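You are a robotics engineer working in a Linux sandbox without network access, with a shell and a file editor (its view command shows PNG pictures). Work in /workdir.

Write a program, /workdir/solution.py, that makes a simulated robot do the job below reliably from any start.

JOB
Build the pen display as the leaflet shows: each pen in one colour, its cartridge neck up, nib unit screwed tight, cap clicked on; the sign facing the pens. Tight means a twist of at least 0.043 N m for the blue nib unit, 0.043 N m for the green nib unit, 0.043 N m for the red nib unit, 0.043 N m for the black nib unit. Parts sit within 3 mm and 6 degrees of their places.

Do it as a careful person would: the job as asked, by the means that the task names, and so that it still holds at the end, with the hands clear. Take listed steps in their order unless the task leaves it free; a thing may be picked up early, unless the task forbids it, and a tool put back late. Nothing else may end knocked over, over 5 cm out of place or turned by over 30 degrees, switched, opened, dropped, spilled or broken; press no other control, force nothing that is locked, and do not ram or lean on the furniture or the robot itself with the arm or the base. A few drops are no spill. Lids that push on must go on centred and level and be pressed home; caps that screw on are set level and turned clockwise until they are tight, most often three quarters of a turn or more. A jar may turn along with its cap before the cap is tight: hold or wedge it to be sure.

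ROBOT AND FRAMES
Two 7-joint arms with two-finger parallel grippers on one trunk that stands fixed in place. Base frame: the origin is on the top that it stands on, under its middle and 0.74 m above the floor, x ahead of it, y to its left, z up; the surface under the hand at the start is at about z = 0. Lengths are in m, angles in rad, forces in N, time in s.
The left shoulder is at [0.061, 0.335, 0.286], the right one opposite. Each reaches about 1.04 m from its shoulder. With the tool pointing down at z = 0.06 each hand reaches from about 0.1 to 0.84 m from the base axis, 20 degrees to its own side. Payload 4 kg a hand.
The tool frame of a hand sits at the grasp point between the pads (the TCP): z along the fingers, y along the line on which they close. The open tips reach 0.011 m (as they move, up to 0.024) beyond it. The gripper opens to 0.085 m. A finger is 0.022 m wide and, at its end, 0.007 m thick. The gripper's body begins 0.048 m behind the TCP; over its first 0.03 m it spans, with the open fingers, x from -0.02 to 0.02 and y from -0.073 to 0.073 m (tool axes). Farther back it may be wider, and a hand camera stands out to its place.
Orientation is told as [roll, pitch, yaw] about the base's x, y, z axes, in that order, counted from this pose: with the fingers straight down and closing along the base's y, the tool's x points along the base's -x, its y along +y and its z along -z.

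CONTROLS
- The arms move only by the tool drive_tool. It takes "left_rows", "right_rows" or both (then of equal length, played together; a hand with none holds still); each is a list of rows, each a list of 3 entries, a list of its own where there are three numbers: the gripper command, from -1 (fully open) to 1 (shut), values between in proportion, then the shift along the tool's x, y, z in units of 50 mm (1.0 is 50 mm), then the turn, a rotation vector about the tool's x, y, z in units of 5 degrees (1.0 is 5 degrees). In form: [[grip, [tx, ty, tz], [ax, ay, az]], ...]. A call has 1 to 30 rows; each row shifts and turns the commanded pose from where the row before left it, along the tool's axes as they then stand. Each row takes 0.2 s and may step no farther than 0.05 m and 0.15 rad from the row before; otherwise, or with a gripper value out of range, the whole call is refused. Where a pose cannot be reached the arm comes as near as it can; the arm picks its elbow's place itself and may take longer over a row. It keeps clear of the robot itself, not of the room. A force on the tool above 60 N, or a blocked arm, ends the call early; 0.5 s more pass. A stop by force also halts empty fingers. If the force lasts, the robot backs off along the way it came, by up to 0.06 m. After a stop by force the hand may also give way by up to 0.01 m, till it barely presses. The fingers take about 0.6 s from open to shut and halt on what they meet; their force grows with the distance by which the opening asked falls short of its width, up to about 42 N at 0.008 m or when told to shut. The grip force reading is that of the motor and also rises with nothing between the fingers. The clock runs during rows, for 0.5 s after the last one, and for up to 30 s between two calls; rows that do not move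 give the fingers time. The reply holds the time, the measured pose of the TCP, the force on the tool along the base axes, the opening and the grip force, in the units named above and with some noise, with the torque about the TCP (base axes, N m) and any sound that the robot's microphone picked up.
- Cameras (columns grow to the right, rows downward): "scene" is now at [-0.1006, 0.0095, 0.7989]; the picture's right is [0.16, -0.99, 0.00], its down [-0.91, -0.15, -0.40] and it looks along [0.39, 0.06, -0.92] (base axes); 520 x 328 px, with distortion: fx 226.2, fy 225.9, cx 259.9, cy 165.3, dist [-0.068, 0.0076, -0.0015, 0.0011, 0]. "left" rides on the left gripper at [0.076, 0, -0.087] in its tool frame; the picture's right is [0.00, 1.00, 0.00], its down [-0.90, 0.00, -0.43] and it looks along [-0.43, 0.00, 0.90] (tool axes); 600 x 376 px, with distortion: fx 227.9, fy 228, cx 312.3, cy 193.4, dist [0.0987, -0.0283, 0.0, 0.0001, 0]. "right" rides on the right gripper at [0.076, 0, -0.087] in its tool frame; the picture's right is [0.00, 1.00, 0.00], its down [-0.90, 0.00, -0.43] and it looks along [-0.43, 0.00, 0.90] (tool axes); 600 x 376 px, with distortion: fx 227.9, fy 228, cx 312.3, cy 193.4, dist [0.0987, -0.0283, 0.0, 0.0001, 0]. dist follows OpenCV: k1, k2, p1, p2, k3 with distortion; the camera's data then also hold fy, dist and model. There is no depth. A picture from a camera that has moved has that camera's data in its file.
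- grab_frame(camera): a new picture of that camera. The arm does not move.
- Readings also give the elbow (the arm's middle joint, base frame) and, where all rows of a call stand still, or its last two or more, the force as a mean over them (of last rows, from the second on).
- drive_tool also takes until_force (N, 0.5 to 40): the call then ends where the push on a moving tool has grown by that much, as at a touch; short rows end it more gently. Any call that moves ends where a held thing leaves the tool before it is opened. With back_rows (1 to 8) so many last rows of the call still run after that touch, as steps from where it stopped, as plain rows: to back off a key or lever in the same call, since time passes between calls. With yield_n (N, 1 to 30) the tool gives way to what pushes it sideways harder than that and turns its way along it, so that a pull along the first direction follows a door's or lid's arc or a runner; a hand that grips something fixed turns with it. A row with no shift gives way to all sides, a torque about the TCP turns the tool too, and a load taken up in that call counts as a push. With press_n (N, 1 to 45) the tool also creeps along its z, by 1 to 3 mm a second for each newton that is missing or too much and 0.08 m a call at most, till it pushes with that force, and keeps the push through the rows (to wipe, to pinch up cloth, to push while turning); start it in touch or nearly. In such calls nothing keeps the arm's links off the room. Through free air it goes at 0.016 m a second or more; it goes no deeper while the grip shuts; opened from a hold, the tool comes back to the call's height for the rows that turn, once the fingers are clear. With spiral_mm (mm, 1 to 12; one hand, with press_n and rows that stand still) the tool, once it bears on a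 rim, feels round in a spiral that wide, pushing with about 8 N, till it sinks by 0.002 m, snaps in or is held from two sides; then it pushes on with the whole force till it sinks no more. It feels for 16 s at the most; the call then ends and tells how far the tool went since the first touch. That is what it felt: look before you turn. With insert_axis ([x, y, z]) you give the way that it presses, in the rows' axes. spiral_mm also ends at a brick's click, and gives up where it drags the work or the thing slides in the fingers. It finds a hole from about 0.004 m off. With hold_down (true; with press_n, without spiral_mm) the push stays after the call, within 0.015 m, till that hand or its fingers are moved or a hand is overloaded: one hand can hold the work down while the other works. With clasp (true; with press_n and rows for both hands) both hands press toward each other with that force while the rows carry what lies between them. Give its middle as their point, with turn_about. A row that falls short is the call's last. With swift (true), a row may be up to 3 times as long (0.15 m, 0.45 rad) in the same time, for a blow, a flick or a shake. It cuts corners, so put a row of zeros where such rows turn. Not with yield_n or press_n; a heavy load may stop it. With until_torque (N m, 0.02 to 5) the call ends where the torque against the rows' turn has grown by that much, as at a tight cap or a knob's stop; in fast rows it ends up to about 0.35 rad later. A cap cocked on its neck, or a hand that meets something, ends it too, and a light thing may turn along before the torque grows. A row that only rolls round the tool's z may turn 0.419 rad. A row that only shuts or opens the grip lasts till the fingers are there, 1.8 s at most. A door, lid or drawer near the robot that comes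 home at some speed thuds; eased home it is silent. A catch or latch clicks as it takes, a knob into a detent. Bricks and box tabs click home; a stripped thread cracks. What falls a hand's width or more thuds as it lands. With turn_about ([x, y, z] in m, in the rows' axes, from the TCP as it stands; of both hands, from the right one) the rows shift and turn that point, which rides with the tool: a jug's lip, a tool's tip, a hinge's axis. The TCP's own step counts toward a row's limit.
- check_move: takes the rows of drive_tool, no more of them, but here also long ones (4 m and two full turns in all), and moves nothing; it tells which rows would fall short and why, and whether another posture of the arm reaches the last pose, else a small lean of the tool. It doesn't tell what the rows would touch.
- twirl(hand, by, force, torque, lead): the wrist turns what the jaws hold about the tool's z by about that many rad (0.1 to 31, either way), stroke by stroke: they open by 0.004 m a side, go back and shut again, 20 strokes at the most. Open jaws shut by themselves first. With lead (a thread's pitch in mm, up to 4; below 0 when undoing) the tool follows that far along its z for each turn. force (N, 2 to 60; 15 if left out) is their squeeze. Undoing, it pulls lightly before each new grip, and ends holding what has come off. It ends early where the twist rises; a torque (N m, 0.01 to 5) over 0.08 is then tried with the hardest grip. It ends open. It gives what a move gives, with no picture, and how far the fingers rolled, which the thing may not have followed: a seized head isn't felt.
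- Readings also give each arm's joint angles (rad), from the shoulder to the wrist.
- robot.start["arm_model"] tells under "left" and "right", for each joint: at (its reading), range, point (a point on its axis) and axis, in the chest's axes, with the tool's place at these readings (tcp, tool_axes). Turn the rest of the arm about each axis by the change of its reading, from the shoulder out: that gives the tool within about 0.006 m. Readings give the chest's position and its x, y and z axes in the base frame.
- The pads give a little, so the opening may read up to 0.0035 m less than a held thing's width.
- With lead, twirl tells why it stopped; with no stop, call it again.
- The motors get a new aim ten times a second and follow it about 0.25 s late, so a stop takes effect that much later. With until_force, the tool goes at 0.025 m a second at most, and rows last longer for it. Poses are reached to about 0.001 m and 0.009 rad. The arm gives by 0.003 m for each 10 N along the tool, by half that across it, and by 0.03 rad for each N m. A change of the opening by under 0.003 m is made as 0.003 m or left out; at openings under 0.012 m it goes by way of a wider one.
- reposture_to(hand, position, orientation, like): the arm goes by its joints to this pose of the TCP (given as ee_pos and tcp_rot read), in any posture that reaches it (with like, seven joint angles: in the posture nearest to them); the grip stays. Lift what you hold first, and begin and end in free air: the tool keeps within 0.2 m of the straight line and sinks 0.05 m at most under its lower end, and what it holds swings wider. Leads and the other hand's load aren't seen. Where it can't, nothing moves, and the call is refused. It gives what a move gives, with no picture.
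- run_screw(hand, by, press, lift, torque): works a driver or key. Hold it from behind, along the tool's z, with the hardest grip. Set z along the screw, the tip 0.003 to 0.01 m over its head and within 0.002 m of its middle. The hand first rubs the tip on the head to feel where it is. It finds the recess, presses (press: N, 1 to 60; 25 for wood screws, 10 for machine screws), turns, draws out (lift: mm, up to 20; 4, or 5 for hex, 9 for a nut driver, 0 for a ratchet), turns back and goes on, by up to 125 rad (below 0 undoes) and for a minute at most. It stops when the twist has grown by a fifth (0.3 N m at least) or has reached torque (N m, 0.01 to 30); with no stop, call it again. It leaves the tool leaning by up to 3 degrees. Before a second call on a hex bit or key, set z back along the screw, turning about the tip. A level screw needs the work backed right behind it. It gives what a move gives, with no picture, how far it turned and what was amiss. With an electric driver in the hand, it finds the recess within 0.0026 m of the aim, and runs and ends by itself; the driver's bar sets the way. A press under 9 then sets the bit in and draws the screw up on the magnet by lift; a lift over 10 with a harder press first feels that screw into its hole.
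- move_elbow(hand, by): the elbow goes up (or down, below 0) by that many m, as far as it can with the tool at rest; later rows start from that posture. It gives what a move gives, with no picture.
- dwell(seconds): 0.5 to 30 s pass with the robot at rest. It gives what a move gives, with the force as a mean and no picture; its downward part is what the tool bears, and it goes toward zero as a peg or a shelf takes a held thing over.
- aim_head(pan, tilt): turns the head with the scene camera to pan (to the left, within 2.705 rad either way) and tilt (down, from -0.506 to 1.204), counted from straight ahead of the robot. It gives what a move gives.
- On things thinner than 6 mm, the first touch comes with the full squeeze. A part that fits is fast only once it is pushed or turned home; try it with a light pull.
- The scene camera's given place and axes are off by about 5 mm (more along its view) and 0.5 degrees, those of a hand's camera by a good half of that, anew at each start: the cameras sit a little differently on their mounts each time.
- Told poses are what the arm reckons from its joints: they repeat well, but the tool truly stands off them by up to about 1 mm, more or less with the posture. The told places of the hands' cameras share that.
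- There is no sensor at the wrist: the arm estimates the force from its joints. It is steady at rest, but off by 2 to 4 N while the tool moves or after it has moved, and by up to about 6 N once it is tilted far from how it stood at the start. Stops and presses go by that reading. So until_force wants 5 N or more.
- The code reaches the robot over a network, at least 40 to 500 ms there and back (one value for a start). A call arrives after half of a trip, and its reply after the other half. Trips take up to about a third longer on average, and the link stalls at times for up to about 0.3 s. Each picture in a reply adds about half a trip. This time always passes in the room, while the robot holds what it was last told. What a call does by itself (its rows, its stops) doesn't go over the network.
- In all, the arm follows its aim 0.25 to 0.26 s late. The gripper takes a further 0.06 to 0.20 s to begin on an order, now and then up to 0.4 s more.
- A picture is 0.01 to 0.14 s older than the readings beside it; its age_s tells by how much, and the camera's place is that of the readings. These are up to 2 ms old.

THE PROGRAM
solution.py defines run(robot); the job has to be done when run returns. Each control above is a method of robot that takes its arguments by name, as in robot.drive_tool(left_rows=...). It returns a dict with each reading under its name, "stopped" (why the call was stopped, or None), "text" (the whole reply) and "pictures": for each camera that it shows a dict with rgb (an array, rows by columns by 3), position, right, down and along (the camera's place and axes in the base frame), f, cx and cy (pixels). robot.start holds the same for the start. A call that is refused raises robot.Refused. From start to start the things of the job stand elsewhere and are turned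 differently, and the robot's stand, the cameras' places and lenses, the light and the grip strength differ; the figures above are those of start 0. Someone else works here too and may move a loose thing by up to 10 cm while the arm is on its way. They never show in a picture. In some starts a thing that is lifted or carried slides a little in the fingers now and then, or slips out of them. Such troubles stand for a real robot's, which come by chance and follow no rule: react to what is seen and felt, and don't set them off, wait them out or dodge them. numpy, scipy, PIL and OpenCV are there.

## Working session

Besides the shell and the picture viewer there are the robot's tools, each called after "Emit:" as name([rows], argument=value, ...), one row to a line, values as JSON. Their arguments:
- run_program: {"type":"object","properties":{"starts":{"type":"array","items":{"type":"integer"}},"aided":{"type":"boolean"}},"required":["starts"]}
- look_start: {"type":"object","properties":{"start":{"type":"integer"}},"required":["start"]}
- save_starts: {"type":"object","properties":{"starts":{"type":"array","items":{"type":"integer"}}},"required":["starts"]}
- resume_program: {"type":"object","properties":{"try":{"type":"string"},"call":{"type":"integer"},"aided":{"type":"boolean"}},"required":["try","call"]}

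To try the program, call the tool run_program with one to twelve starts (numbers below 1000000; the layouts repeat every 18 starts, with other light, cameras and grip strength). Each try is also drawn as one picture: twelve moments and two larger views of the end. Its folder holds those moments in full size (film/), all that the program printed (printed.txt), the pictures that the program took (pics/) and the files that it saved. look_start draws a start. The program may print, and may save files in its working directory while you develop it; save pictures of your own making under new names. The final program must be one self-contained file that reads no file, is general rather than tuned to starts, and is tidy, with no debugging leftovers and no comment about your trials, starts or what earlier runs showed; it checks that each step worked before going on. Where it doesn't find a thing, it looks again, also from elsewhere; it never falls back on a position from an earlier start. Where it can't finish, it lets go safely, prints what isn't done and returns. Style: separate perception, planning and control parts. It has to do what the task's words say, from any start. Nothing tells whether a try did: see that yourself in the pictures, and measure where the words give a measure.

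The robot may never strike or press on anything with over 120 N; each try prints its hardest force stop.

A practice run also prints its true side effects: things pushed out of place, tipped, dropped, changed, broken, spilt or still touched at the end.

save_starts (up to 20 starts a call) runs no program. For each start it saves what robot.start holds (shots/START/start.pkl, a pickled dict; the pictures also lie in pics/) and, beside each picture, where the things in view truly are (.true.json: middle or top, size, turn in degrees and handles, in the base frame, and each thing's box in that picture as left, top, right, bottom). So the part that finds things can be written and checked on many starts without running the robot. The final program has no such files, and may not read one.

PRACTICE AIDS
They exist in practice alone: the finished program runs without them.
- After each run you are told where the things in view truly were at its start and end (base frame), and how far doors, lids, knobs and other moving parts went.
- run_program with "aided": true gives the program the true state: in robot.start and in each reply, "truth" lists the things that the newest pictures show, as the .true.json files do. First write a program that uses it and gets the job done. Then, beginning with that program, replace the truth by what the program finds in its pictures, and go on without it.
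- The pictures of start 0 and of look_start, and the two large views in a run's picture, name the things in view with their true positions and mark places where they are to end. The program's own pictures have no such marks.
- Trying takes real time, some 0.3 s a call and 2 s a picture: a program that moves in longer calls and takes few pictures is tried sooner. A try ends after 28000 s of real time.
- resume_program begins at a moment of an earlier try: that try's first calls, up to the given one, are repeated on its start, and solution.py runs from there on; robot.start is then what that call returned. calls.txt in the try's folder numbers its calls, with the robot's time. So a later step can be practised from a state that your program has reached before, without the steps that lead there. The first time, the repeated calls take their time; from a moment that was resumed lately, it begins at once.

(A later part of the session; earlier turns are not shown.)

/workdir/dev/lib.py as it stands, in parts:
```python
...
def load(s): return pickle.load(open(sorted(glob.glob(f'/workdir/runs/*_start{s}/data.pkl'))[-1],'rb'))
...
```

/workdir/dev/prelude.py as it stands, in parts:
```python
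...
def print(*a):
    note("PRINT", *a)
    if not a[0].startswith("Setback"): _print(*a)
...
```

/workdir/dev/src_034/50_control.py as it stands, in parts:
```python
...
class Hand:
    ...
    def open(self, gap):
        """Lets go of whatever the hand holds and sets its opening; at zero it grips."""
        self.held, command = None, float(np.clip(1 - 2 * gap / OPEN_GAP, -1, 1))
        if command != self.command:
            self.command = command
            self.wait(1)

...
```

```bash
cd /workdir && for r in runs/034_*; do echo "## $r $(tail -1 $r/log.txt | cut -c1-60)"; grep -h "Setback\|thud\|crack\| board \| drag " $r/log.txt | cut -c1-130; done
```

```text
## runs/034_start164 1545 3004.8 real 4563.16 cpu 142.40
 109  186.8 furniture peg board 0.29 [ 288. -399.    0.] -90.00
 151  265.3 follow peg board 0.73 [ 0.18 -0.53 -0.74]
 691 1294.0 follow peg board 0.84 [ 0.56 -0.82  0.1 ]
 774 1525.5 follow peg board 0.91 [-0.59  1.61 -0.56]
 874 1779.0 follow peg board 0.97 [ 0.2  -0.91 -0.36]
 883 1794.6 board right 11.10 [ 21.23 -21.19   0.  ] [ 21.3 -22.2   0.1]
 902 1822.0 furniture peg board 0.17 [ 300. -423.    0.] -86.00
 902 1822.0 follow peg board 0.77 [-7.03  0.06 -0.56]
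 911 1835.8 follow peg board 0.68 [-0.28 -0.19 -0.1 ]
1011 2116.5 follow peg board 0.94 [ 0.63  0.8  -0.69]
1081 2229.2 follow peg board 0.85 [-0.03  0.2  -0.59]
1091 2245.8 follow peg board 0.95 [-0.47 -0.15 -0.7 ]
1172 2379.2 follow peg board 0.86 [ 0.94  0.42 -0.31]
1279 2554.5 follow peg board 0.97 [-0.35  0.93 -0.78]
1399 2752.4 follow peg board 0.96 [ 0.88  0.16 -0.24]
1439 2815.2 follow peg board 0.96 [-0.06 -1.07 -0.11]
## runs/034_start168 1568 2703.3 real 4222.93 cpu 177.13
 111  166.3 furniture peg board 0.34 [ 333. -399.    0.] -90.00
 153  236.4 follow peg board 0.86 [ 0.38 -0.14 -0.18]
 543  820.2 follow peg board 0.99 [ 0.16 -0.11 -0.29]
 627 1033.6 follow peg board 0.93 [-0.41 -0.22 -0.31]
 710 1244.9 follow peg board 1.00 [-0.05  0.29 -0.15]
 788 1442.8 follow peg board 0.85 [ 0.76 -0.52 -0.08]
 882 1675.2 follow peg board 0.98 [-0.26  0.57  0.29]
 963 1790.8 follow peg board 0.94 [ 0.04 -0.01 -0.19]
1047 1915.1 follow peg board 0.96 [-1.48 -0.06 -0.46]
1133 2048.5 follow peg board 0.91 [ 0.57 -0.2  -0.39]
1133 2048.5 PRINT Setback: the black cap called for another approach.
1141 2063.2 follow peg board 0.99 [ 0.57  0.05 -0.18]
1141 2063.2 PRINT Setback: the black cap called for another approach.
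1155 2094.1 follow peg board 0.92 [-0.21 -0.02 -0.28]
1162 2105.5 drag black cap right False 15.24 [ 1.12 11.95  0.  ] False [-0.1  -0.27  0.34]
1182 2128.4 follow peg board 0.97 [-0.13  0.2  -0.44]
1191 2146.8 follow peg board 0.96 [ 0.34  0.06 -0.01]
1197 2156.5 drag black cap right False 16.06 [ 1.31 11.93  0.  ] False [-0.47 -0.04 -0.41]
1219 2182.5 follow peg board 0.99 [-0.5   0.07 -0.3 ]
1228 2196.9 follow peg board 0.98 [ 0.13 -0.22  0.  ]
1236 2208.8 drag black cap right False 15.73 [ -3.57 -11.46  -0.  ] False [ 0.04  0.98 -0.28]
1256 2231.6 follow peg board 0.99 [-0.03  0.15 -0.17]
1260 2243.5 follow peg board 1.00 [ 0.58  0.01 -0.2 ]
1269 2258.0 board right 11.10 [21.21 21.22  0.  ] [20.9 22.  -0.1]
1289 2281.4 follow peg board 0.94 [-1.11 -0.32 -0.33]
1302 2306.0 follow peg board 0.99 [ 1.02 -0.09 -0.14]
1394 2439.7 follow peg board 1.00 [-0.31  0.63  0.37]
## runs/034_start169 1661 2661.8 real 4274.26 cpu 167.42
 110  154.7 furniture peg board 0.22 [ 336. -396.    0.] -90.00
 150  216.3 follow peg board 0.61 [ 0.   -1.58 -0.23]
 548  777.5 follow peg board 0.91 [-0.29 -1.22 -0.3 ]
 638  993.0 follow peg board 0.98 [-0.24 -0.31 -0.77]
 721 1199.1 follow peg board 0.95 [ 0.05  0.12 -0.6 ]
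 826 1435.5 follow peg board 0.94 [ 0.44  0.17 -0.26]
 834 1452.5 drag blue nib unit right True 5.87 [10.54 14.59  0.  ] True [ 0.3  -0.24  0.38]
 856 1483.6 follow peg board 0.89 [ 0.3   0.02 -0.51]
 865 1498.5 follow peg board 0.84 [-0.03  0.79 -0.32]
 873 1509.9 drag blue nib unit right True 3.88 [-3.76 -7.06 -0.  ] True [0.27 0.94 0.67]
 893 1531.7 follow peg board 0.86 [ 0.09 -0.96 -0.31]
 903 1557.0 follow peg board 0.96 [ 0.18  0.34 -0.24]
 909 1566.6 drag blue nib unit right False 4.17 [10.42 -5.96  0.  ] False [ 0.26 -0.72  0.09]
 930 1589.3 follow peg board 0.91 [-0.37  0.01 -0.53]
 940 1605.7 follow peg board 0.96 [ 0.43  0.47 -0.07]
1066 1858.7 follow peg board 1.00 [-0.44 -1.77 -0.06]
1146 1970.1 follow peg board 0.77 [-0.21  0.68 -0.69]
1227 2077.8 follow peg board 0.90 [ 0.26 -0.21 -0.14]
1334 2223.1 follow peg board 1.00 [-0.31  0.13 -0.48]
1455 2393.7 follow peg board 1.00 [ 0.44 -0.62 -0.32]
1498 2457.1 follow peg board 1.00 [-0.19  0.45 -0.6 ]
1606 2590.3 PRINT Setback: the teal sign did not go in.
## runs/034_start170 1553 2604.1 real 4052.84 cpu 202.33
 109  160.5 furniture peg board 0.42 [ 336. -300.    0.] -90.00
 152  226.4 follow peg board 0.93 [-0.08 -0.57 -0.32]
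 531  769.6 follow peg board 0.98 [-0.11  0.69  0.09]
 612  972.3 follow peg board 0.99 [-0.02 -1.35 -0.5 ]
 696 1178.7 follow peg board 0.98 [0.63 1.09 0.16]
 801 1429.4 follow peg board 0.89 [-0.08 -0.19 -0.52]
 808 1443.6 drag black nib unit right False 14.99 [-9.11 67.39  0.  ] False [ 0.45 -0.41  0.61]
 830 1475.6 follow peg board 0.96 [-0.05  0.08 -0.39]
 848 1503.2 follow peg board 0.97 [-0.07 -0.03 -0.47]
 875 1557.2 follow peg board 0.94 [-0.02  0.15 -0.21]
 881 1566.4 drag black nib unit right True 9.54 [-7.8  -1.79  0.  ] True [-0.49 -0.34  0.74]
 902 1592.4 follow peg board 0.99 [ 0.12 -0.23 -0.34]
 911 1605.2 follow peg board 0.90 [ 0.21  0.18 -0.53]
1004 1829.4 follow peg board 0.99 [ 0.2  -0.14 -0.25]
1087 1941.0 follow peg board 1.00 [-0.38 -0.67 -0.3 ]
1172 2061.4 follow peg board 0.96 [-2.49  0.42  0.97]
1255 2177.9 follow peg board 1.00 [ 2.53  0.2  -0.44]
## runs/034_start171 1536 2391.2 real 3927.66 cpu 199.98
 111  147.0 furniture peg board 0.24 [ 285. -249.    0.] -90.00
 150  202.0 follow peg board 0.72 [-0.53 -1.01  0.03]
 532  692.7 follow peg board 0.94 [0.16 0.04 0.24]
 613  889.9 follow peg board 0.96 [-0.26 -0.26 -0.17]
 694 1084.7 follow peg board 0.97 [ 0.27  1.98 -0.25]
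 774 1300.2 follow peg board 1.00 [-0.57 -1.47  0.21]
 783 1311.6 board right 11.20 [-30.     0.07   0.  ] [-30.1   0.4   0.1]
 802 1332.3 follow peg board 0.88 [ 7.19  0.   -0.15]
 811 1358.0 follow peg board 0.94 [-0.14  0.26 -0.19]
 817 1375.0 drag green nib unit right False 9.01 [ 2.15 31.93 -0.  ] False [ 0.46  0.1  -0.18]
 837 1399.3 follow peg board 0.92 [ 0.23 -0.2   0.06]
 846 1414.3 follow peg board 0.91 [-0.14 -0.06 -0.08]
 943 1636.9 follow peg board 0.90 [ 0.56  0.01 -0.31]
1029 1748.1 follow peg board 0.94 [-0.43 -0.26 -0.11]
1114 1858.9 follow peg board 0.99 [ 0.07  0.28 -0.42]
1216 1996.7 follow peg board 1.00 [0.24 0.71 0.07]
1225 2010.1 board right 11.20 [ 38.13 -12.08   0.  ] [ 37.2 -11.4  -0.3]
1244 2028.4 follow peg board 0.94 [-2.01 -0.69 -0.42]
1255 2043.5 PRINT Setback: the green cap called for another approach.
1286 2063.1 PRINT Setback: the green cap called for another approach.
1396 2210.3 follow peg board 0.99 [-0.03  0.36  0.09]
1437 2261.7 follow peg board 0.89 [0.64 0.38 0.5 ]
## runs/034_start173 1431 2618.4 real 4081.10 cpu 124.86
 117  186.4 furniture peg board 0.34 [ 336. -399.    0.] -90.00
 158  262.1 follow peg board 0.87 [-0.52 -0.49 -0.26]
 540  858.2 follow peg board 0.98 [ 1.46 -0.91 -0.18]
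 650 1134.8 follow peg board 1.00 [-1.35  1.11 -0.21]
 659 1149.2 board right 10.90 [ 14.14 -14.14   0.  ] [ 13.7 -13.5   0.3]
 684 1187.7 follow peg board 0.89 [-0.17 -0.28 -0.32]
 695 1205.2 follow peg board 0.88 [-0.21  0.57 -0.23]
 778 1427.5 follow peg board 1.00 [ 0.13 -0.76 -0.22]
 859 1643.1 follow peg board 0.85 [ 1.97 -0.65  0.18]
 952 1883.8 follow peg board 1.00 [-1.87  1.03  0.21]
1195 2255.6 follow peg board 1.00 [-0.06 -0.17 -0.44]
1290 2402.0 follow peg board 1.00 [ 0.21 -0.51 -0.02]
1331 2462.4 follow peg board 1.00 [ 0.05  0.42 -0.19]
## runs/034_start174 1430 2634.9 real 4190.88 cpu 110.72
 111  180.5 furniture peg board 0.31 [ 333. -198.    0.] -90.00
 152  254.2 follow peg board 0.70 [-0.39 -0.81 -0.31]
 529  848.8 follow peg board 0.93 [ 0.22  0.18 -0.14]
 610 1066.9 follow peg board 0.99 [ 0.19  0.4  -0.08]
 729 1327.5 follow peg board 0.75 [ 0.35 -0.06 -0.44]
 846 1613.9 follow peg board 0.94 [ 0.12 -1.06  0.71]
 942 1868.3 follow peg board 1.00 [-1.1   0.28 -0.35]
1023 1998.1 follow peg board 0.98 [ 0.32  0.25 -0.28]
1106 2131.6 follow peg board 0.96 [ 0.15 -0.52 -0.85]
1189 2262.6 follow peg board 1.00 [-0.25  0.35 -0.31]
1287 2411.7 follow peg board 1.00 [ 0.35 -0.15 -0.21]
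1333 2484.3 follow peg board 0.98 [-0.76 -0.12  0.01]
## runs/034_start175 1588 2912.5 real 4594.02 cpu 157.20
 109  175.2 furniture peg board 0.25 [ 285. -450.    0.] -90.00
 150  244.5 follow peg board 0.77 [-0.16  0.05 -0.12]
 539  872.4 follow peg board 0.96 [-0.85 -0.19 -0.2 ]
 715 1332.0 follow peg board 0.95 [ 0.59 -0.78  0.5 ]
 799 1557.5 follow peg board 0.97 [-0.01  0.93 -0.28]
 805 1571.4 drag black nib unit right True 13.19 [-17.77   2.88   0.  ] True [ 0.03 -0.24  5.08]
 825 1601.0 follow peg board 0.87 [-0.07  0.36 -0.29]
 834 1615.0 follow peg board 0.86 [ 0.64 -0.33  0.16]
 931 1862.6 follow peg board 0.93 [-0.56 -0.15 -0.13]
1014 1994.2 follow peg board 0.99 [ 0.25 -0.23  0.11]
1041 2030.1 follow peg board 0.98 [ 0.02 -0.09 -0.25]
1041 2030.1 PRINT Setback: the fingers did not close on the blue cap.
1051 2051.4 follow peg board 0.99 [-0.36  0.06  0.26]
1136 2181.5 follow peg board 0.93 [ 0.26  0.47 -0.09]
1144 2197.7 drag blue cap right True 6.28 [3.47 7.21 0.  ] True [0.38 0.46 0.92]
1164 2229.6 follow peg board 0.98 [-0.22 -0.18 -0.36]
1174 2247.2 follow peg board 0.89 [-0.65 -0.36 -0.72]
1281 2415.2 follow peg board 0.99 [ 3.84  7.21 -0.55]
1477 2730.4 follow peg board 0.99 [ 0.02  0.99 -0.22]
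## runs/034_start177 1727 2706.1 real 4449.11 cpu 221.33
 115  155.7 furniture peg board 0.34 [ 285. -300.    0.] -90.00
 159  219.4 follow peg board 0.80 [ 0.12  0.12 -0.07]
 565  767.8 follow peg board 1.00 [ 0.56  0.31 -0.47]
 590  806.6 follow peg board 0.99 [-0.25 -0.32 -0.25]
 676 1017.2 follow peg board 0.86 [-0.45  0.2  -0.33]
 705 1051.5 follow peg board 0.98 [ 0.19 -0.73 -0.25]
 705 1051.5 PRINT Setback: the fingers did not close on the black nib unit.
 715 1073.5 follow peg board 0.92 [-0.4  -0.4  -0.06]
 721 1081.8 drag black nib unit right True 5.51 [-8.94 13.27 -0.  ] True [-0.63  0.8   3.3 ]
 744 1115.2 follow peg board 0.94 [-0.02  0.45 -0.22]
 755 1131.0 follow peg board 0.97 [-0.23  0.45 -0.25]
 844 1333.3 follow peg board 0.96 [ 0.29 -0.59 -0.25]
 853 1346.7 follow peg board 0.98 [ 0.32  0.13 -0.11]
 861 1361.8 drag red nib unit right False 12.77 [24.01 21.15 -0.  ] False [ 0.5  -0.73 -0.59]
 881 1385.2 follow peg board 0.96 [ 0.62  0.72 -0.27]
 893 1405.0 follow peg board 0.99 [-0.57 -0.68 -0.09]
 893 1405.0 PRINT Setback: the red nib unit called for another approach.
 907 1445.4 follow peg board 0.96 [ 0.32  0.7  -0.23]
 913 1453.7 drag red nib unit right True 6.11 [  9.91 -12.56   0.  ] True [0.18 0.54 2.8 ]
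 942 1485.4 follow peg board 0.93 [ 0.03  0.2  -0.48]
 953 1505.3 follow peg board 1.00 [-0.56 -0.64 -0.07]
1046 1727.2 follow peg board 0.95 [ 0.46  0.05 -0.28]
1052 1736.9 drag green nib unit right False 16.67 [-14.08  94.96   0.  ] False [ 0.51  0.85 -0.65]
1073 1765.9 follow peg board 0.92 [ 0.26  0.27 -0.25]
1084 1779.0 follow peg board 0.87 [-0.29  0.43 -0.3 ]
1258 2097.9 follow peg board 0.99 [ 0.23 -0.87 -0.58]
1344 2215.1 follow peg board 0.97 [ 0.04  0.26 -0.37]
1426 2325.8 follow peg board 0.99 [-0.38  0.75 -0.23]
1432 2333.9 drag green cap right True 4.42 [ 2.01 15.87 -0.  ] True [-0.05 -0.3   2.31]
1452 2357.6 follow peg board 0.91 [ 0.16  0.07 -0.54]
1461 2371.7 follow peg board 0.88 [ 0.3   0.76 -0.02]
1561 2503.3 follow peg board 1.00 [ 0.39 -1.21 -0.13]
1601 2551.0 follow peg board 0.89 [-0.28  0.47 -0.06]
## runs/034_start178 1709 2698.5 real 4318.98 cpu 148.12
  71   95.8 PRINT Setback: the stand and the leaflet were not both seen.
 181  248.2 furniture peg board 0.31 [ 336. -399.    0.] -90.00
 222  311.5 follow peg board 0.80 [-0.13 -1.28 -0.65]
 276  412.0 PRINT Setback: the black barrel slipped out of the fingers.
 667  920.2 follow peg board 0.97 [-0.09  0.46 -0.32]
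 788 1165.8 follow peg board 0.95 [ 0.53  0.07 -0.16]
 873 1376.2 follow peg board 0.98 [-0.52 -0.58 -0.04]
 962 1583.2 follow peg board 0.96 [-0.12 -3.    0.21]
1130 1903.5 follow peg board 0.97 [ 0.55  0.35 -0.59]
1213 2014.9 PRINT Setback: there was no way to the green cap.
1222 2031.7 follow peg board 0.98 [ 0.22 -0.19 -0.56]
1308 2146.1 follow peg board 0.94 [-0.24  0.28 -0.44]
1410 2280.2 follow peg board 0.98 [ 0.11 -0.49 -0.43]
1536 2455.1 follow peg board 0.98 [-0.74  0.22  0.01]
1576 2509.0 follow peg board 0.97 [ 0.44 -0.22 -0.04]
## runs/034_start180 1585 2719.4 real 4403.19 cpu 126.97
 114  176.5 furniture peg board 0.34 [ 336. -300.    0.] -90.00
 154  238.7 follow peg board 0.77 [-0.49  0.01 -0.26]
 555  834.9 follow peg board 0.88 [ 0.32 -0.56  0.24]
 634 1041.0 follow peg board 0.77 [-0.52  0.03  0.41]
 788 1365.6 follow peg board 0.95 [ 0.52 -0.46  0.72]
 907 1636.6 follow peg board 1.00 [-0.19  0.75 -0.25]
 913 1646.2 drag black nib unit right True 6.09 [ 0.18 12.   -0.  ] True [ 1.1  -0.6   0.28]
 933 1672.2 follow peg board 1.00 [ 0.18  0.1  -0.06]
 944 1692.5 follow peg board 1.00 [-0.07 -0.19 -0.22]
1116 2037.1 follow peg board 0.99 [-0.13 -0.02 -0.4 ]
1310 2327.3 follow peg board 0.98 [-0.3   1.65 -0.31]
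1439 2506.6 follow peg board 1.00 [ 0.41 -0.21 -0.24]
1479 2560.5 follow peg board 1.00 [-0.43 -0.23 -0.18]
## runs/034_start189 1782 3272.2 real 4956.09 cpu 274.19
 111  189.0 furniture peg board 0.23 [ 285. -249.    0.] -90.00
 150  256.3 follow peg board 0.76 [ 0.28 -0.49 -0.47]
 569  913.2 follow peg board 0.95 [ 0.37 -0.05 -0.27]
 652 1135.4 follow peg board 0.93 [-0.35 -0.16 -0.38]
 736 1356.2 follow peg board 0.98 [-1.3   1.25  0.05]
 769 1414.2 follow peg board 0.91 [ 0.77 -1.08 -0.39]
 769 1414.2 PRINT Setback: the fingers did not close on the blue nib unit.
 782 1449.9 follow peg board 0.90 [-0.15  0.24 -0.2 ]
 788 1460.9 drag blue nib unit right True 11.81 [-13.57  11.83  -0.  ] True [-0.25  0.16  3.83]
 810 1499.3 follow peg board 0.93 [ 0.07 -0.25 -0.52]
 822 1520.0 follow peg board 0.92 [-0.92  0.99 -0.  ]
 896 1754.4 follow peg board 1.00 [ 1.2  -0.88 -0.25]
 904 1769.5 board right 35.20 [-30.     0.05   0.  ] [0. 0. 0.]
 923 1799.5 follow peg board 0.96 [ 0.76 -0.11 -0.26]
 923 1799.5 PRINT Setback: the peg board did not move.
 927 1815.9 follow peg board 1.00 [-0.26  1.12 -0.01]
 936 1830.3 board right 10.80 [-30.     0.15   0.  ] [-30.    0.4  -0.2]
 955 1855.3 follow peg board 0.90 [ 4.76 -0.81 -0.32]
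 966 1888.1 follow peg board 0.93 [ 0.07  0.19 -0.63]
 972 1907.2 drag green nib unit right False 9.34 [ 2.22 31.92 -0.  ] False [-0.04  0.51 -0.64]
 992 1936.7 follow peg board 0.93 [-0.05 -0.19 -0.39]
1001 1954.2 follow peg board 0.93 [ 0.14  0.4  -0.01]
1101 2201.2 follow peg board 0.97 [-0.79 -0.23 -0.35]
1183 2332.3 follow peg board 0.90 [ 0.39 -0.79 -0.44]
1265 2466.4 follow peg board 1.00 [-0.44  0.57 -0.41]
1273 2475.8 PRINT Setback: the right hand fell short.
1285 2499.6 follow peg board 1.00 [-0.04 -0.29 -0.43]
1291 2512.7 drag red cap right False 11.29 [11.46 -3.56  0.  ] False [-0.27  0.36 -0.58]
1317 2552.8 follow peg board 0.98 [ 0.61  0.3  -0.38]
1326 2573.4 follow peg board 1.00 [ 0.33  0.04 -0.29]
1350 2613.8 follow peg board 0.98 [-0.31  0.26 -0.11]
1356 2623.9 drag red cap right True 7.47 [3.71 7.09 0.  ] True [ 0.15 -0.04  0.86]
1377 2652.4 follow peg board 0.95 [ 0.3  -0.33 -0.19]
1388 2672.3 follow peg board 0.95 [-0.91  0.64  0.01]
1465 2789.9 follow peg board 1.00 [ 0.92 -0.65 -0.07]
1474 2805.0 board right 11.20 [ 37.67 -13.44   0.  ] [ 38.4 -12.7   0.1]
1493 2828.7 follow peg board 0.95 [-2.73 -1.3  -0.43]
1504 2847.4 PRINT Setback: the green cap called for another approach.
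1533 2868.6 PRINT Setback: the green cap called for another approach.
1683 3117.8 follow peg board 0.99 [ 0.1   0.56 -0.11]
```

```bash
cd /workdir && grep -h "lowered .*nib" runs/034_*/log.txt | sed 's/.*unit //' | tr -d '[]' | awk '{printf "%s,%s:%.1f ", $1,$2,$6} END{print ""}' | sed 's/0\.,0\.://g' | fold -w 200; grep -h "pressed" runs/034_*/log.txt | awk '{printf "%s ", $NF} END{print ""}' | fold -w 200; grep -h "take .*sign" runs/034_*/log.txt
```

```text
6.5 6.0 5.2 5.3 5.4 7.0 1.2,0.:5.0 4.7 6.2 10.8 1.2,0.:10.6 -1.2,0.:10.8 0.,1.2:5.4 10.5 1.2,0.:5.4 5.9 6.0 6.8 7.9 1.2,0.:5.7 5.1 6.3 4.7 5.6 7.9 1.2,0.:6.6 5.8 11.3 1.2,0.:6.5 5.9 11.3 1.2,0.:6.4 11
.4 1.2,0.:6.9 5.8 8.8 1.2,0.:8.7 -1.2,0.:8.7 0.,1.2:8.6 -0.,-1.2:8.7 1.34,1.34:7.3 -1.34,-1.34:7.3 -1.34,1.34:7.3 1.34,-1.34:7.8 2.8,0.:7.9 -2.8,0.:7.9 0.,2.8:8.0 -0.,-2.8:8.4 1.34,1.34:8.4 7.7 1.2,0.
:8.5 -1.2,0.:8.4 0.,1.2:7.4 -0.,-1.2:8.2 1.34,1.34:10.9 -1.34,-1.34:8.2 -1.34,1.34:6.3 5.8 8.0 1.2,0.:6.0 6.7 7.0 1.2,0.:5.3 6.2 10.5 1.2,0.:5.5 5.4 7.1 1.2,0.:7.1 -1.2,0.:7.0 0.,1.2:7.1 -0.,-1.2:6.9 
5.2 11.8 1.2,0.:8.7 -1.2,0.:11.8 0.,1.2:8.9 -0.,-1.2:11.8 1.34,1.34:9.1 -1.34,-1.34:11.9 -1.34,1.34:8.9 1.34,-1.34:11.7 2.8,0.:11.7 -2.8,0.:9.2 0.,2.8:8.6 -0.,-2.8:11.9 0.,2.8:9.1 8.4 1.2,0.:6.5 12.2 
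1.2,0.:7.0 -1.2,0.:7.0 0.,1.2:6.5 10.6 1.2,0.:7.3 -1.2,0.:10.4 0.,1.2:10.5 -0.,-1.2:10.2 1.34,1.34:7.4 -1.34,-1.34:9.9 -1.34,1.34:10.3 1.34,-1.34:7.3 2.8,0.:6.9 -2.8,0.:10.4 0.,2.8:7.4 -0.,-2.8:10.3 2
.8,0.:5.3 5.4 7.5 1.2,0.:7.5 -1.2,0.:7.5 0.,1.2:7.7 -0.,-1.2:7.3 1.34,1.34:7.5 -1.34,-1.34:7.5 -1.34,1.34:7.7 1.34,-1.34:7.5 2.8,0.:7.7 -2.8,0.:7.5 0.,2.8:7.8 -0.,-2.8:7.5 -0.,-1.2:7.5 7.3 1.2,0.:7.6 
-1.2,0.:7.4 0.,1.2:7.4 -0.,-1.2:7.3 1.34,1.34:7.4 -1.34,-1.34:7.0 -1.34,1.34:7.2 1.34,-1.34:7.1 2.8,0.:7.5 -2.8,0.:7.3 0.,2.8:7.4 -0.,-2.8:7.3 -1.34,-1.34:7.2 5.2 9.8 1.2,0.:4.8 9.8 1.2,0.:4.9 6.1 7.2
 1.2,0.:10.2 -1.2,0.:6.7 
-0.68 -0.43 -0.75 -0.66 -0.33 -0.28 -0.14 0.12 -1.00 -1.00 -1.24 -1.04 -0.74 -0.99 -0.59 -1.95 -0.12 -0.26 0.05 0.02 0.14 -0.02 -1.11 -0.91 -1.02 -0.72 -0.93 -1.16 -1.12 -0.80 -0.25 -0.38 -1.75 -1.55 
-1.13 -1.25 -0.96 -0.59 -0.75 -1.06 -1.08 -0.46 -0.76 -0.82 -0.53 -0.14 -0.63 -0.33 -0.54 -0.68 -1.10 -0.40 -0.42 -0.88 -0.41 -0.67 -0.81 -0.66 -0.50 -0.27 -0.66 -0.26 -0.37 -0.23 -0.44 -0.95 -0.66 -1
.13 -0.77 -0.43 -0.77 0.08 -0.48 -1.10 -1.18 -0.79 -0.29 -1.11 -0.18 -0.26 -0.09 -0.69 -0.16 -0.78 -0.51 -0.94 -1.11 -0.35 -0.65 -0.10 -1.33 -0.78 -1.15 -1.08 -1.21 -0.64 -1.06 -0.54 -0.33 
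1495 2911.6 take teal sign left 1.75 4.00 0.00 33.00
1515 2617.8 take teal sign left 0.64 4.00 0.00 33.00
1551 2525.9 take teal sign left 0.59 4.00 0.00 33.00
1504 2532.4 take teal sign left 1.70 4.00 0.00 33.00
1492 2331.9 take teal sign left 1.60 4.00 0.00 33.00
1384 2541.0 take teal sign left 0.93 4.00 0.00 33.00
1387 2565.8 take teal sign left 0.68 4.00 0.00 33.00
1532 2819.4 take teal sign left 1.23 4.00 0.00 33.00
1678 2641.4 take teal sign left 1.17 4.00 0.00 33.00
1661 2626.4 take teal sign left 0.81 4.00 0.00 33.00
1533 2637.6 take teal sign left 1.42 4.00 0.00 33.00
1736 3199.2 take teal sign left 1.60 4.00 0.00 33.00
```

```bash
cd /workdir && cat dev/lg.sh; W=170 bash dev/lg.sh 034_start189 885 940; sed -n '895,906p' runs/034_start189/calls.txt | cut -c1-220; W=170 bash dev/lg.sh 034_start178 0 190 | head -40; W=150 bash dev/lg.sh 034_start169 1550 1661 settle
```

```text
#!/bin/bash
# lg.sh RUN from to [pattern to drop]
awk -v a=${2:-0} -v b=${3:-99999} '$1+0>=a && $1+0<=b && $2 ~ /^[0-9.]+$/' /workdir/runs/$1/log.txt | grep -Ev "${4:-settle|follow|move_elbow}" | sed -E 's/ +/ /g; s/\[ /[/g; s/ \]/]/g' | cut -c1-${W:-150}
 889 1681.5 twirl 14.49 None 19.20 [0.54 0.95 2.93]
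 890 1718.7 twirl 4.28 the twist at the wrist rose to the torque asked for 19.20 [0.84 0.95 0.93]
 891 1729.4 twirl 0.04 the twist at the wrist rose to the torque asked for 19.20 [0.84 0.85 0.93]
 892 1731.7 == green nib unit 1
 903 1763.7 ! right drive_tool stopped in row 4 (right hand): the held thing left the tool; the commanded pose is now the measured one []
 904 1769.5 board right 35.20 [-30. 0.05 0.] [0. 0. 0.]
 923 1799.5 found green nib unit 0.60 at [384.32 -289.79 5.66] tilt 102
 923 1799.5 PRINT Setback: the peg board did not move.
 923 1799.5 == green nib unit 2
 936 1830.3 board right 10.80 [-30. 0.15 0.] [-30. 0.4 -0.2]
895 1754.4 s dwell
896 1754.8 s grab_frame
897 1755.6 s check_move
898 1756.9 s drive_tool
899 1758.1 s drive_tool
900 1759.7 s drive_tool
901 1761.3 s drive_tool
902 1762.3 s drive_tool
903 1763.7 s drive_tool
904 1769.5 s drive_tool
905 1775.3 s drive_tool
906 1777.0 s drive_tool
 71 95.8 furniture stand 0.26 [390. -120. 0.] -99.00
 71 95.8 PRINT Setback: the stand and the leaflet were not both seen.
 142 190.2 furniture stand 0.29 [390. -123. 0.] -99.00
 142 190.2 furniture leaflet 0.06 [615. -105. 0.] -90.00
 161 217.9 furniture stand 0.17 [390. -123. 0.] -102.00
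 161 217.9 calibrate 10 10 [0.79 -0.25 9.69] [-0.02 -0.24 0.1]
 161 217.9 calibrate 11 11 [0.67 -0.25 9.73] [-0.01 -0.23 0.12]
 181 248.2 furniture stand 0.28 [390. -123. 0.] -102.00
 181 248.2 calibrate 7 6 [0.85 -1.08 -0.63] [0.07 0.04 -0.21]
 181 248.2 calibrate 7 6 [0.93 -1.33 -0.71] [0.03 0.02 -0.21]
 181 248.2 furniture rack 0.30 [336. 129. 0.] -90.00
 181 248.2 furniture peg board 0.31 [336. -399. 0.] -90.00
 181 248.2 furniture leaflet 0.32 [612. -108. 0.] -90.00
 181 248.2 furniture tray 0.33 [558. -543. 0.] -90.00
1550 2525.9 follow rack 1.00 [0.13 -0.7 -0.06]
1550 2525.9 confirm teal sign True at [393.01 128.21 61.] tilt 0
1551 2525.9 take teal sign left 0.59 4.00 0.00 33.00
1557 2535.1 shut 2.90 3.00 [-0.03 -0.75 -0.76]
1558 2536.7 == teal sign 2
1564 2544.5 inspect teal sign 1.00 d[2.7 -0.03 -0.22] r[-0.11 0.21 0.34] at [333.12 38.26 298.03] tilt 45
1570 2551.7 follow stand 0.99 [-0.85 -0.33 -0.45]
1570 2551.7 hover left [-0.78 0.26 0.06]
1575 2557.0 corner -1 0 [-0.38 -0.51 22.97]
1578 2560.3 corner -1 0.90 [0.32 0.79 22.77]
1581 2563.5 corner -1 -0.90 [-0.38 -1.61 22.77]
1584 2566.6 corner -1 1.70 [1.12 1.29 22.77]
1587 2569.8 corner -1 -1.70 [-1.38 -0.81 22.77]
1590 2573.0 corner -1 0.40 [0.02 0.09 22.57]
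1593 2576.4 corner -1 -0.40 [-0.08 -0.41 22.27]
1596 2579.5 corner -1 2.50 [0.92 2.39 22.87]
1599 2582.7 corner -1 -2.50 [-2.08 -1.91 22.67]
1602 2586.1 corner -1 3.30 [1.62 3.39 22.57]
1605 2589.3 corner -1 -3.30 [-2.48 -2.71 22.47]
1606 2590.3 PRINT Setback: the teal sign did not go in.
1606 2590.3 == teal sign 3
1612 2597.7 inspect teal sign 1.00 d[0. 0.56 0.09] r[-0.17 -0.05 0.03] at [329.45 38.56 298.6] tilt 45
1619 2605.1 follow stand 0.99 [0.12 0.03 -0.25]
1619 2605.1 hover left [0.02 -0.2 0.12]
1624 2610.5 corner -1 0 [-0.22 -0.24 22.44]
1627 2613.6 corner -1 0.90 [0.68 0.76 22.34]
1630 2617.0 corner -1 -0.90 [-1.12 -0.54 22.44]
1633 2620.3 corner -1 1.70 [0.38 1.56 22.34]
1636 2623.4 corner -1 -1.70 [-1.22 -0.44 21.84]
1639 2626.8 corner -1 0.40 [-0.52 0.76 14.14]
1640 2628.7 levelled [1.96 0.11 14.19] [-0.03 -0.16 0.09]
1641 2630.8 lowered [1.36 0.01 0.59]
1643 2633.6 == check 4
1658 2654.6 follow stand 0.81 [0.73 0.01 -0.25]
1658 2654.6 seated teal sign 0.39 [-0.46 0.72 0.61] 0.39
1661 2661.8 ! right move_elbow ['right hand out of reach, approached as far as the arm can: row 1']
1661 2661.8 PRINT The display is built.
1661 2661.8 real 4274.26 cpu 167.42
```

```bash
cd /workdir && cat dev/rv.py | head -60; ls runs/034_start189 runs/034_start189/pics | head -20; sed -n '890,910p' runs/034_start189/calls.txt | cut -c1-100;  W=170 bash dev/lg.sh 034_start189 892 910 xxx
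```

```text
"""run viewer helpers"""
exec(open('/workdir/dev/lib.py').read())
class H:
    def can_follow(s,p): return True
    def __init__(s,name,pose,gap,joints,model):
        s.name,s.pose,s.gap,s.joints=name,pose,gap,joints; s.side=1 if name=='left' else -1; s.held=None
        s.arm=Arm(model['arm_model'][name],np.array(model['chest position'])); s.home=pose_along([.33,s.side*.3,.36],-Z,X)
class Run:
    def __init__(s,name):
        s.dir=f'/workdir/runs/{name}'; s.st=pickle.load(open(s.dir+'/state.pkl','rb')); s.V={v[0]:v for v in s.st['views']}
    def scene(s,call,state=None):
        _,cam,pic,hands,snap=s.V[call]; snap=state or snap
        sc=Scene(); hs={n:H(n,*v,s.st['model']) for n,v in hands.items()}; by={t.name:t for t in sc.things}; by.update(hs)
        for n,(place,carrier,seen) in snap['things'].items(): by[n].place,by[n].carrier,by[n].last_seen=place,by.get(carrier),seen
        for n,h in hs.items(): h.held=by.get(snap['hands'][n][3]); h.other=hs['left' if n=='right' else 'right']
        sc.hands=hs; sc.by=by; sc.truth=snap['truth']; return sc
    def view(s,call):
        _,cam,pic,hands,snap=s.V[call]
        F=sorted(glob.glob(s.dir+'/pics/*.png'),key=lambda f:int(os.path.basename(f).split('_')[0])); n0=os.path.basename(F[0]).split('_')[0]
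        F=[f for f in F if not os.path.basename(f).startswith('000_')][-len(s.V):]; f=[F[sorted(s.V).index(call)]]; assert cam in f[0]
        rgb=cv2.imread(f[0])[:,:,::-1].copy(); m=Mount(); m.correction,m.calibrated=s.st['views'][-1][4]['hands'][cam][:2]
        o='left' if cam=='right' else 'right'
        v=View({**pic,'rgb':rgb},m,[hands[cam][:2],hands[o][:2]]); v.rgb=rgb; v.cam=cam; v.call=call; return v
    def show(s,call,at=None,size=60,sc=5,items=None,after=False):
        v=s.view(call); S=s.scene(call,s.st['states'][min(k for k in s.st['states'] if k>=call)] if after else None)
        if items is None: items=[(t.shape,t.pose) for t in S.known() if t.shape is not MAST and (t.centre-v.eye)@axis(v.pose)>0.05]
        im=draw(v,items,sc)
        if at is not None:
            P=S.by[at].centre if isinstance(at,str) and S.by[at].place is not None else S.by[at].last_seen if isinstance(at,str) else at
            x,y=np.clip(v.project(P),size,[600-size,376-size]).astype(int); im=im[(y-size)*sc:(y+size)*sc,(x-size)*sc:(x+size)*sc]
        return label(im,f'{call} {v.cam}')
if __name__=='__main__' and len(sys.argv)>2 and sys.argv[0].endswith('rv.py'):
    r=Run(sys.argv[1]); at=None if sys.argv[2]=='-' else sys.argv[2]; calls=[int(a) for a in sys.argv[3:]]
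    calls=[min(r.V,key=lambda k:(abs(k-c),k)) for c in calls]
    sheet([r.show(c,at,sc=4,size=55) if at else r.show(c,sc=1 if len(calls)>4 else 2 if len(calls)<3 else 1) for c in calls],4 if at else 3 if len(calls)>2 else 1)
runs/034_start189:
calls.txt
film
film.png
log.txt
pics
printed.txt
solution.py
state.pkl

runs/034_start189/pics:
000_left.json
000_left.png
000_right.json
000_right.png
000_scene.json
000_scene.png
012_left.json
012_left.png
017_left.json
890 1718.7 s twirl
891 1729.4 s twirl
892 1731.7 s drive_tool
893 1751.0 s check_move
894 1753.1 s drive_tool
895 1754.4 s dwell
896 1754.8 s grab_frame
897 1755.6 s check_move
898 1756.9 s drive_tool
899 1758.1 s drive_tool
900 1759.7 s drive_tool
901 1761.3 s drive_tool
902 1762.3 s drive_tool
903 1763.7 s drive_tool
904 1769.5 s drive_tool
905 1775.3 s drive_tool
906 1777.0 s drive_tool
907 1778.3 s drive_tool
908 1778.8 s check_move
909 1781.4 s drive_tool
910 1782.7 s dwell
 892 1731.7 == green nib unit 1
 896 1754.4 follow peg board 1.00 [1.2 -0.88 -0.25]
 899 1758.1 settle [1.14 0.27 4.54] [-0.4 -0.4 -0.21]
 900 1759.7 settle [-0.86 1.17 -0.56] [0.63 0. 0.38]
 901 1761.3 settle [0.14 0.57 0.14] [-0.29 -0.11 0.09]
 902 1762.3 settle [-0.46 -0.93 -0.96] [-0.17 0.23 -0.32]
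 903 1763.7 ! right drive_tool stopped in row 4 (right hand): the held thing left the tool; the commanded pose is now the measured one []
 904 1769.5 board right 35.20 [-30. 0.05 0.] [0. 0. 0.]
```

```bash
cd /workdir && export OMP_NUM_THREADS=1 OPENBLAS_NUM_THREADS=1 && python dev/rv.py 034_start189 - 896 911 && python - <<'EOF'
import pickle,numpy as np
st=pickle.load(open('/workdir/runs/034_start189/state.pkl','rb'))
for v in st['views']:
    if 880<v[0]<930: print(v[0],v[1],{k:(np.round(x[0][:3,3],3),round(x[1],4)) for k,x in v[3].items()}, {k:x[2] for k,x in v[4]['hands'].items()})
EOF
```

```text
882 right {'left': (array([0.27 , 0.56 , 0.358]), 0.0847), 'right': (array([ 0.187, -0.05 ,  0.18 ]), 0.0239)} {'left': -1.0, 'right': 0.4302461899179366}
896 right {'left': (array([0.27 , 0.56 , 0.358]), 0.0847), 'right': (array([ 0.285, -0.174,  0.116]), 0.0192)} {'left': -1.0, 'right': 0.5498241500586167}
911 right {'left': (array([0.27 , 0.56 , 0.358]), 0.0847), 'right': (array([ 0.388, -0.296,  0.132]), 0.0851)} {'left': -1.0, 'right': -1.0}
915 right {'left': (array([0.27 , 0.56 , 0.358]), 0.0847), 'right': (array([ 0.39 , -0.245,  0.132]), 0.0851)} {'left': -1.0, 'right': -1.0}
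919 right {'left': (array([0.27 , 0.56 , 0.358]), 0.0847), 'right': (array([ 0.38 , -0.323,  0.134]), 0.0851)} {'left': -1.0, 'right': -1.0}
923 right {'left': (array([0.27 , 0.56 , 0.358]), 0.0847), 'right': (array([ 0.377, -0.293,  0.133]), 0.0851)} {'left': -1.0, 'right': -1.0}
927 right {'left': (array([0.27 , 0.56 , 0.358]), 0.0847), 'right': (array([ 0.286, -0.177,  0.115]), 0.0851)} {'left': -1.0, 'right': -1.0}
```

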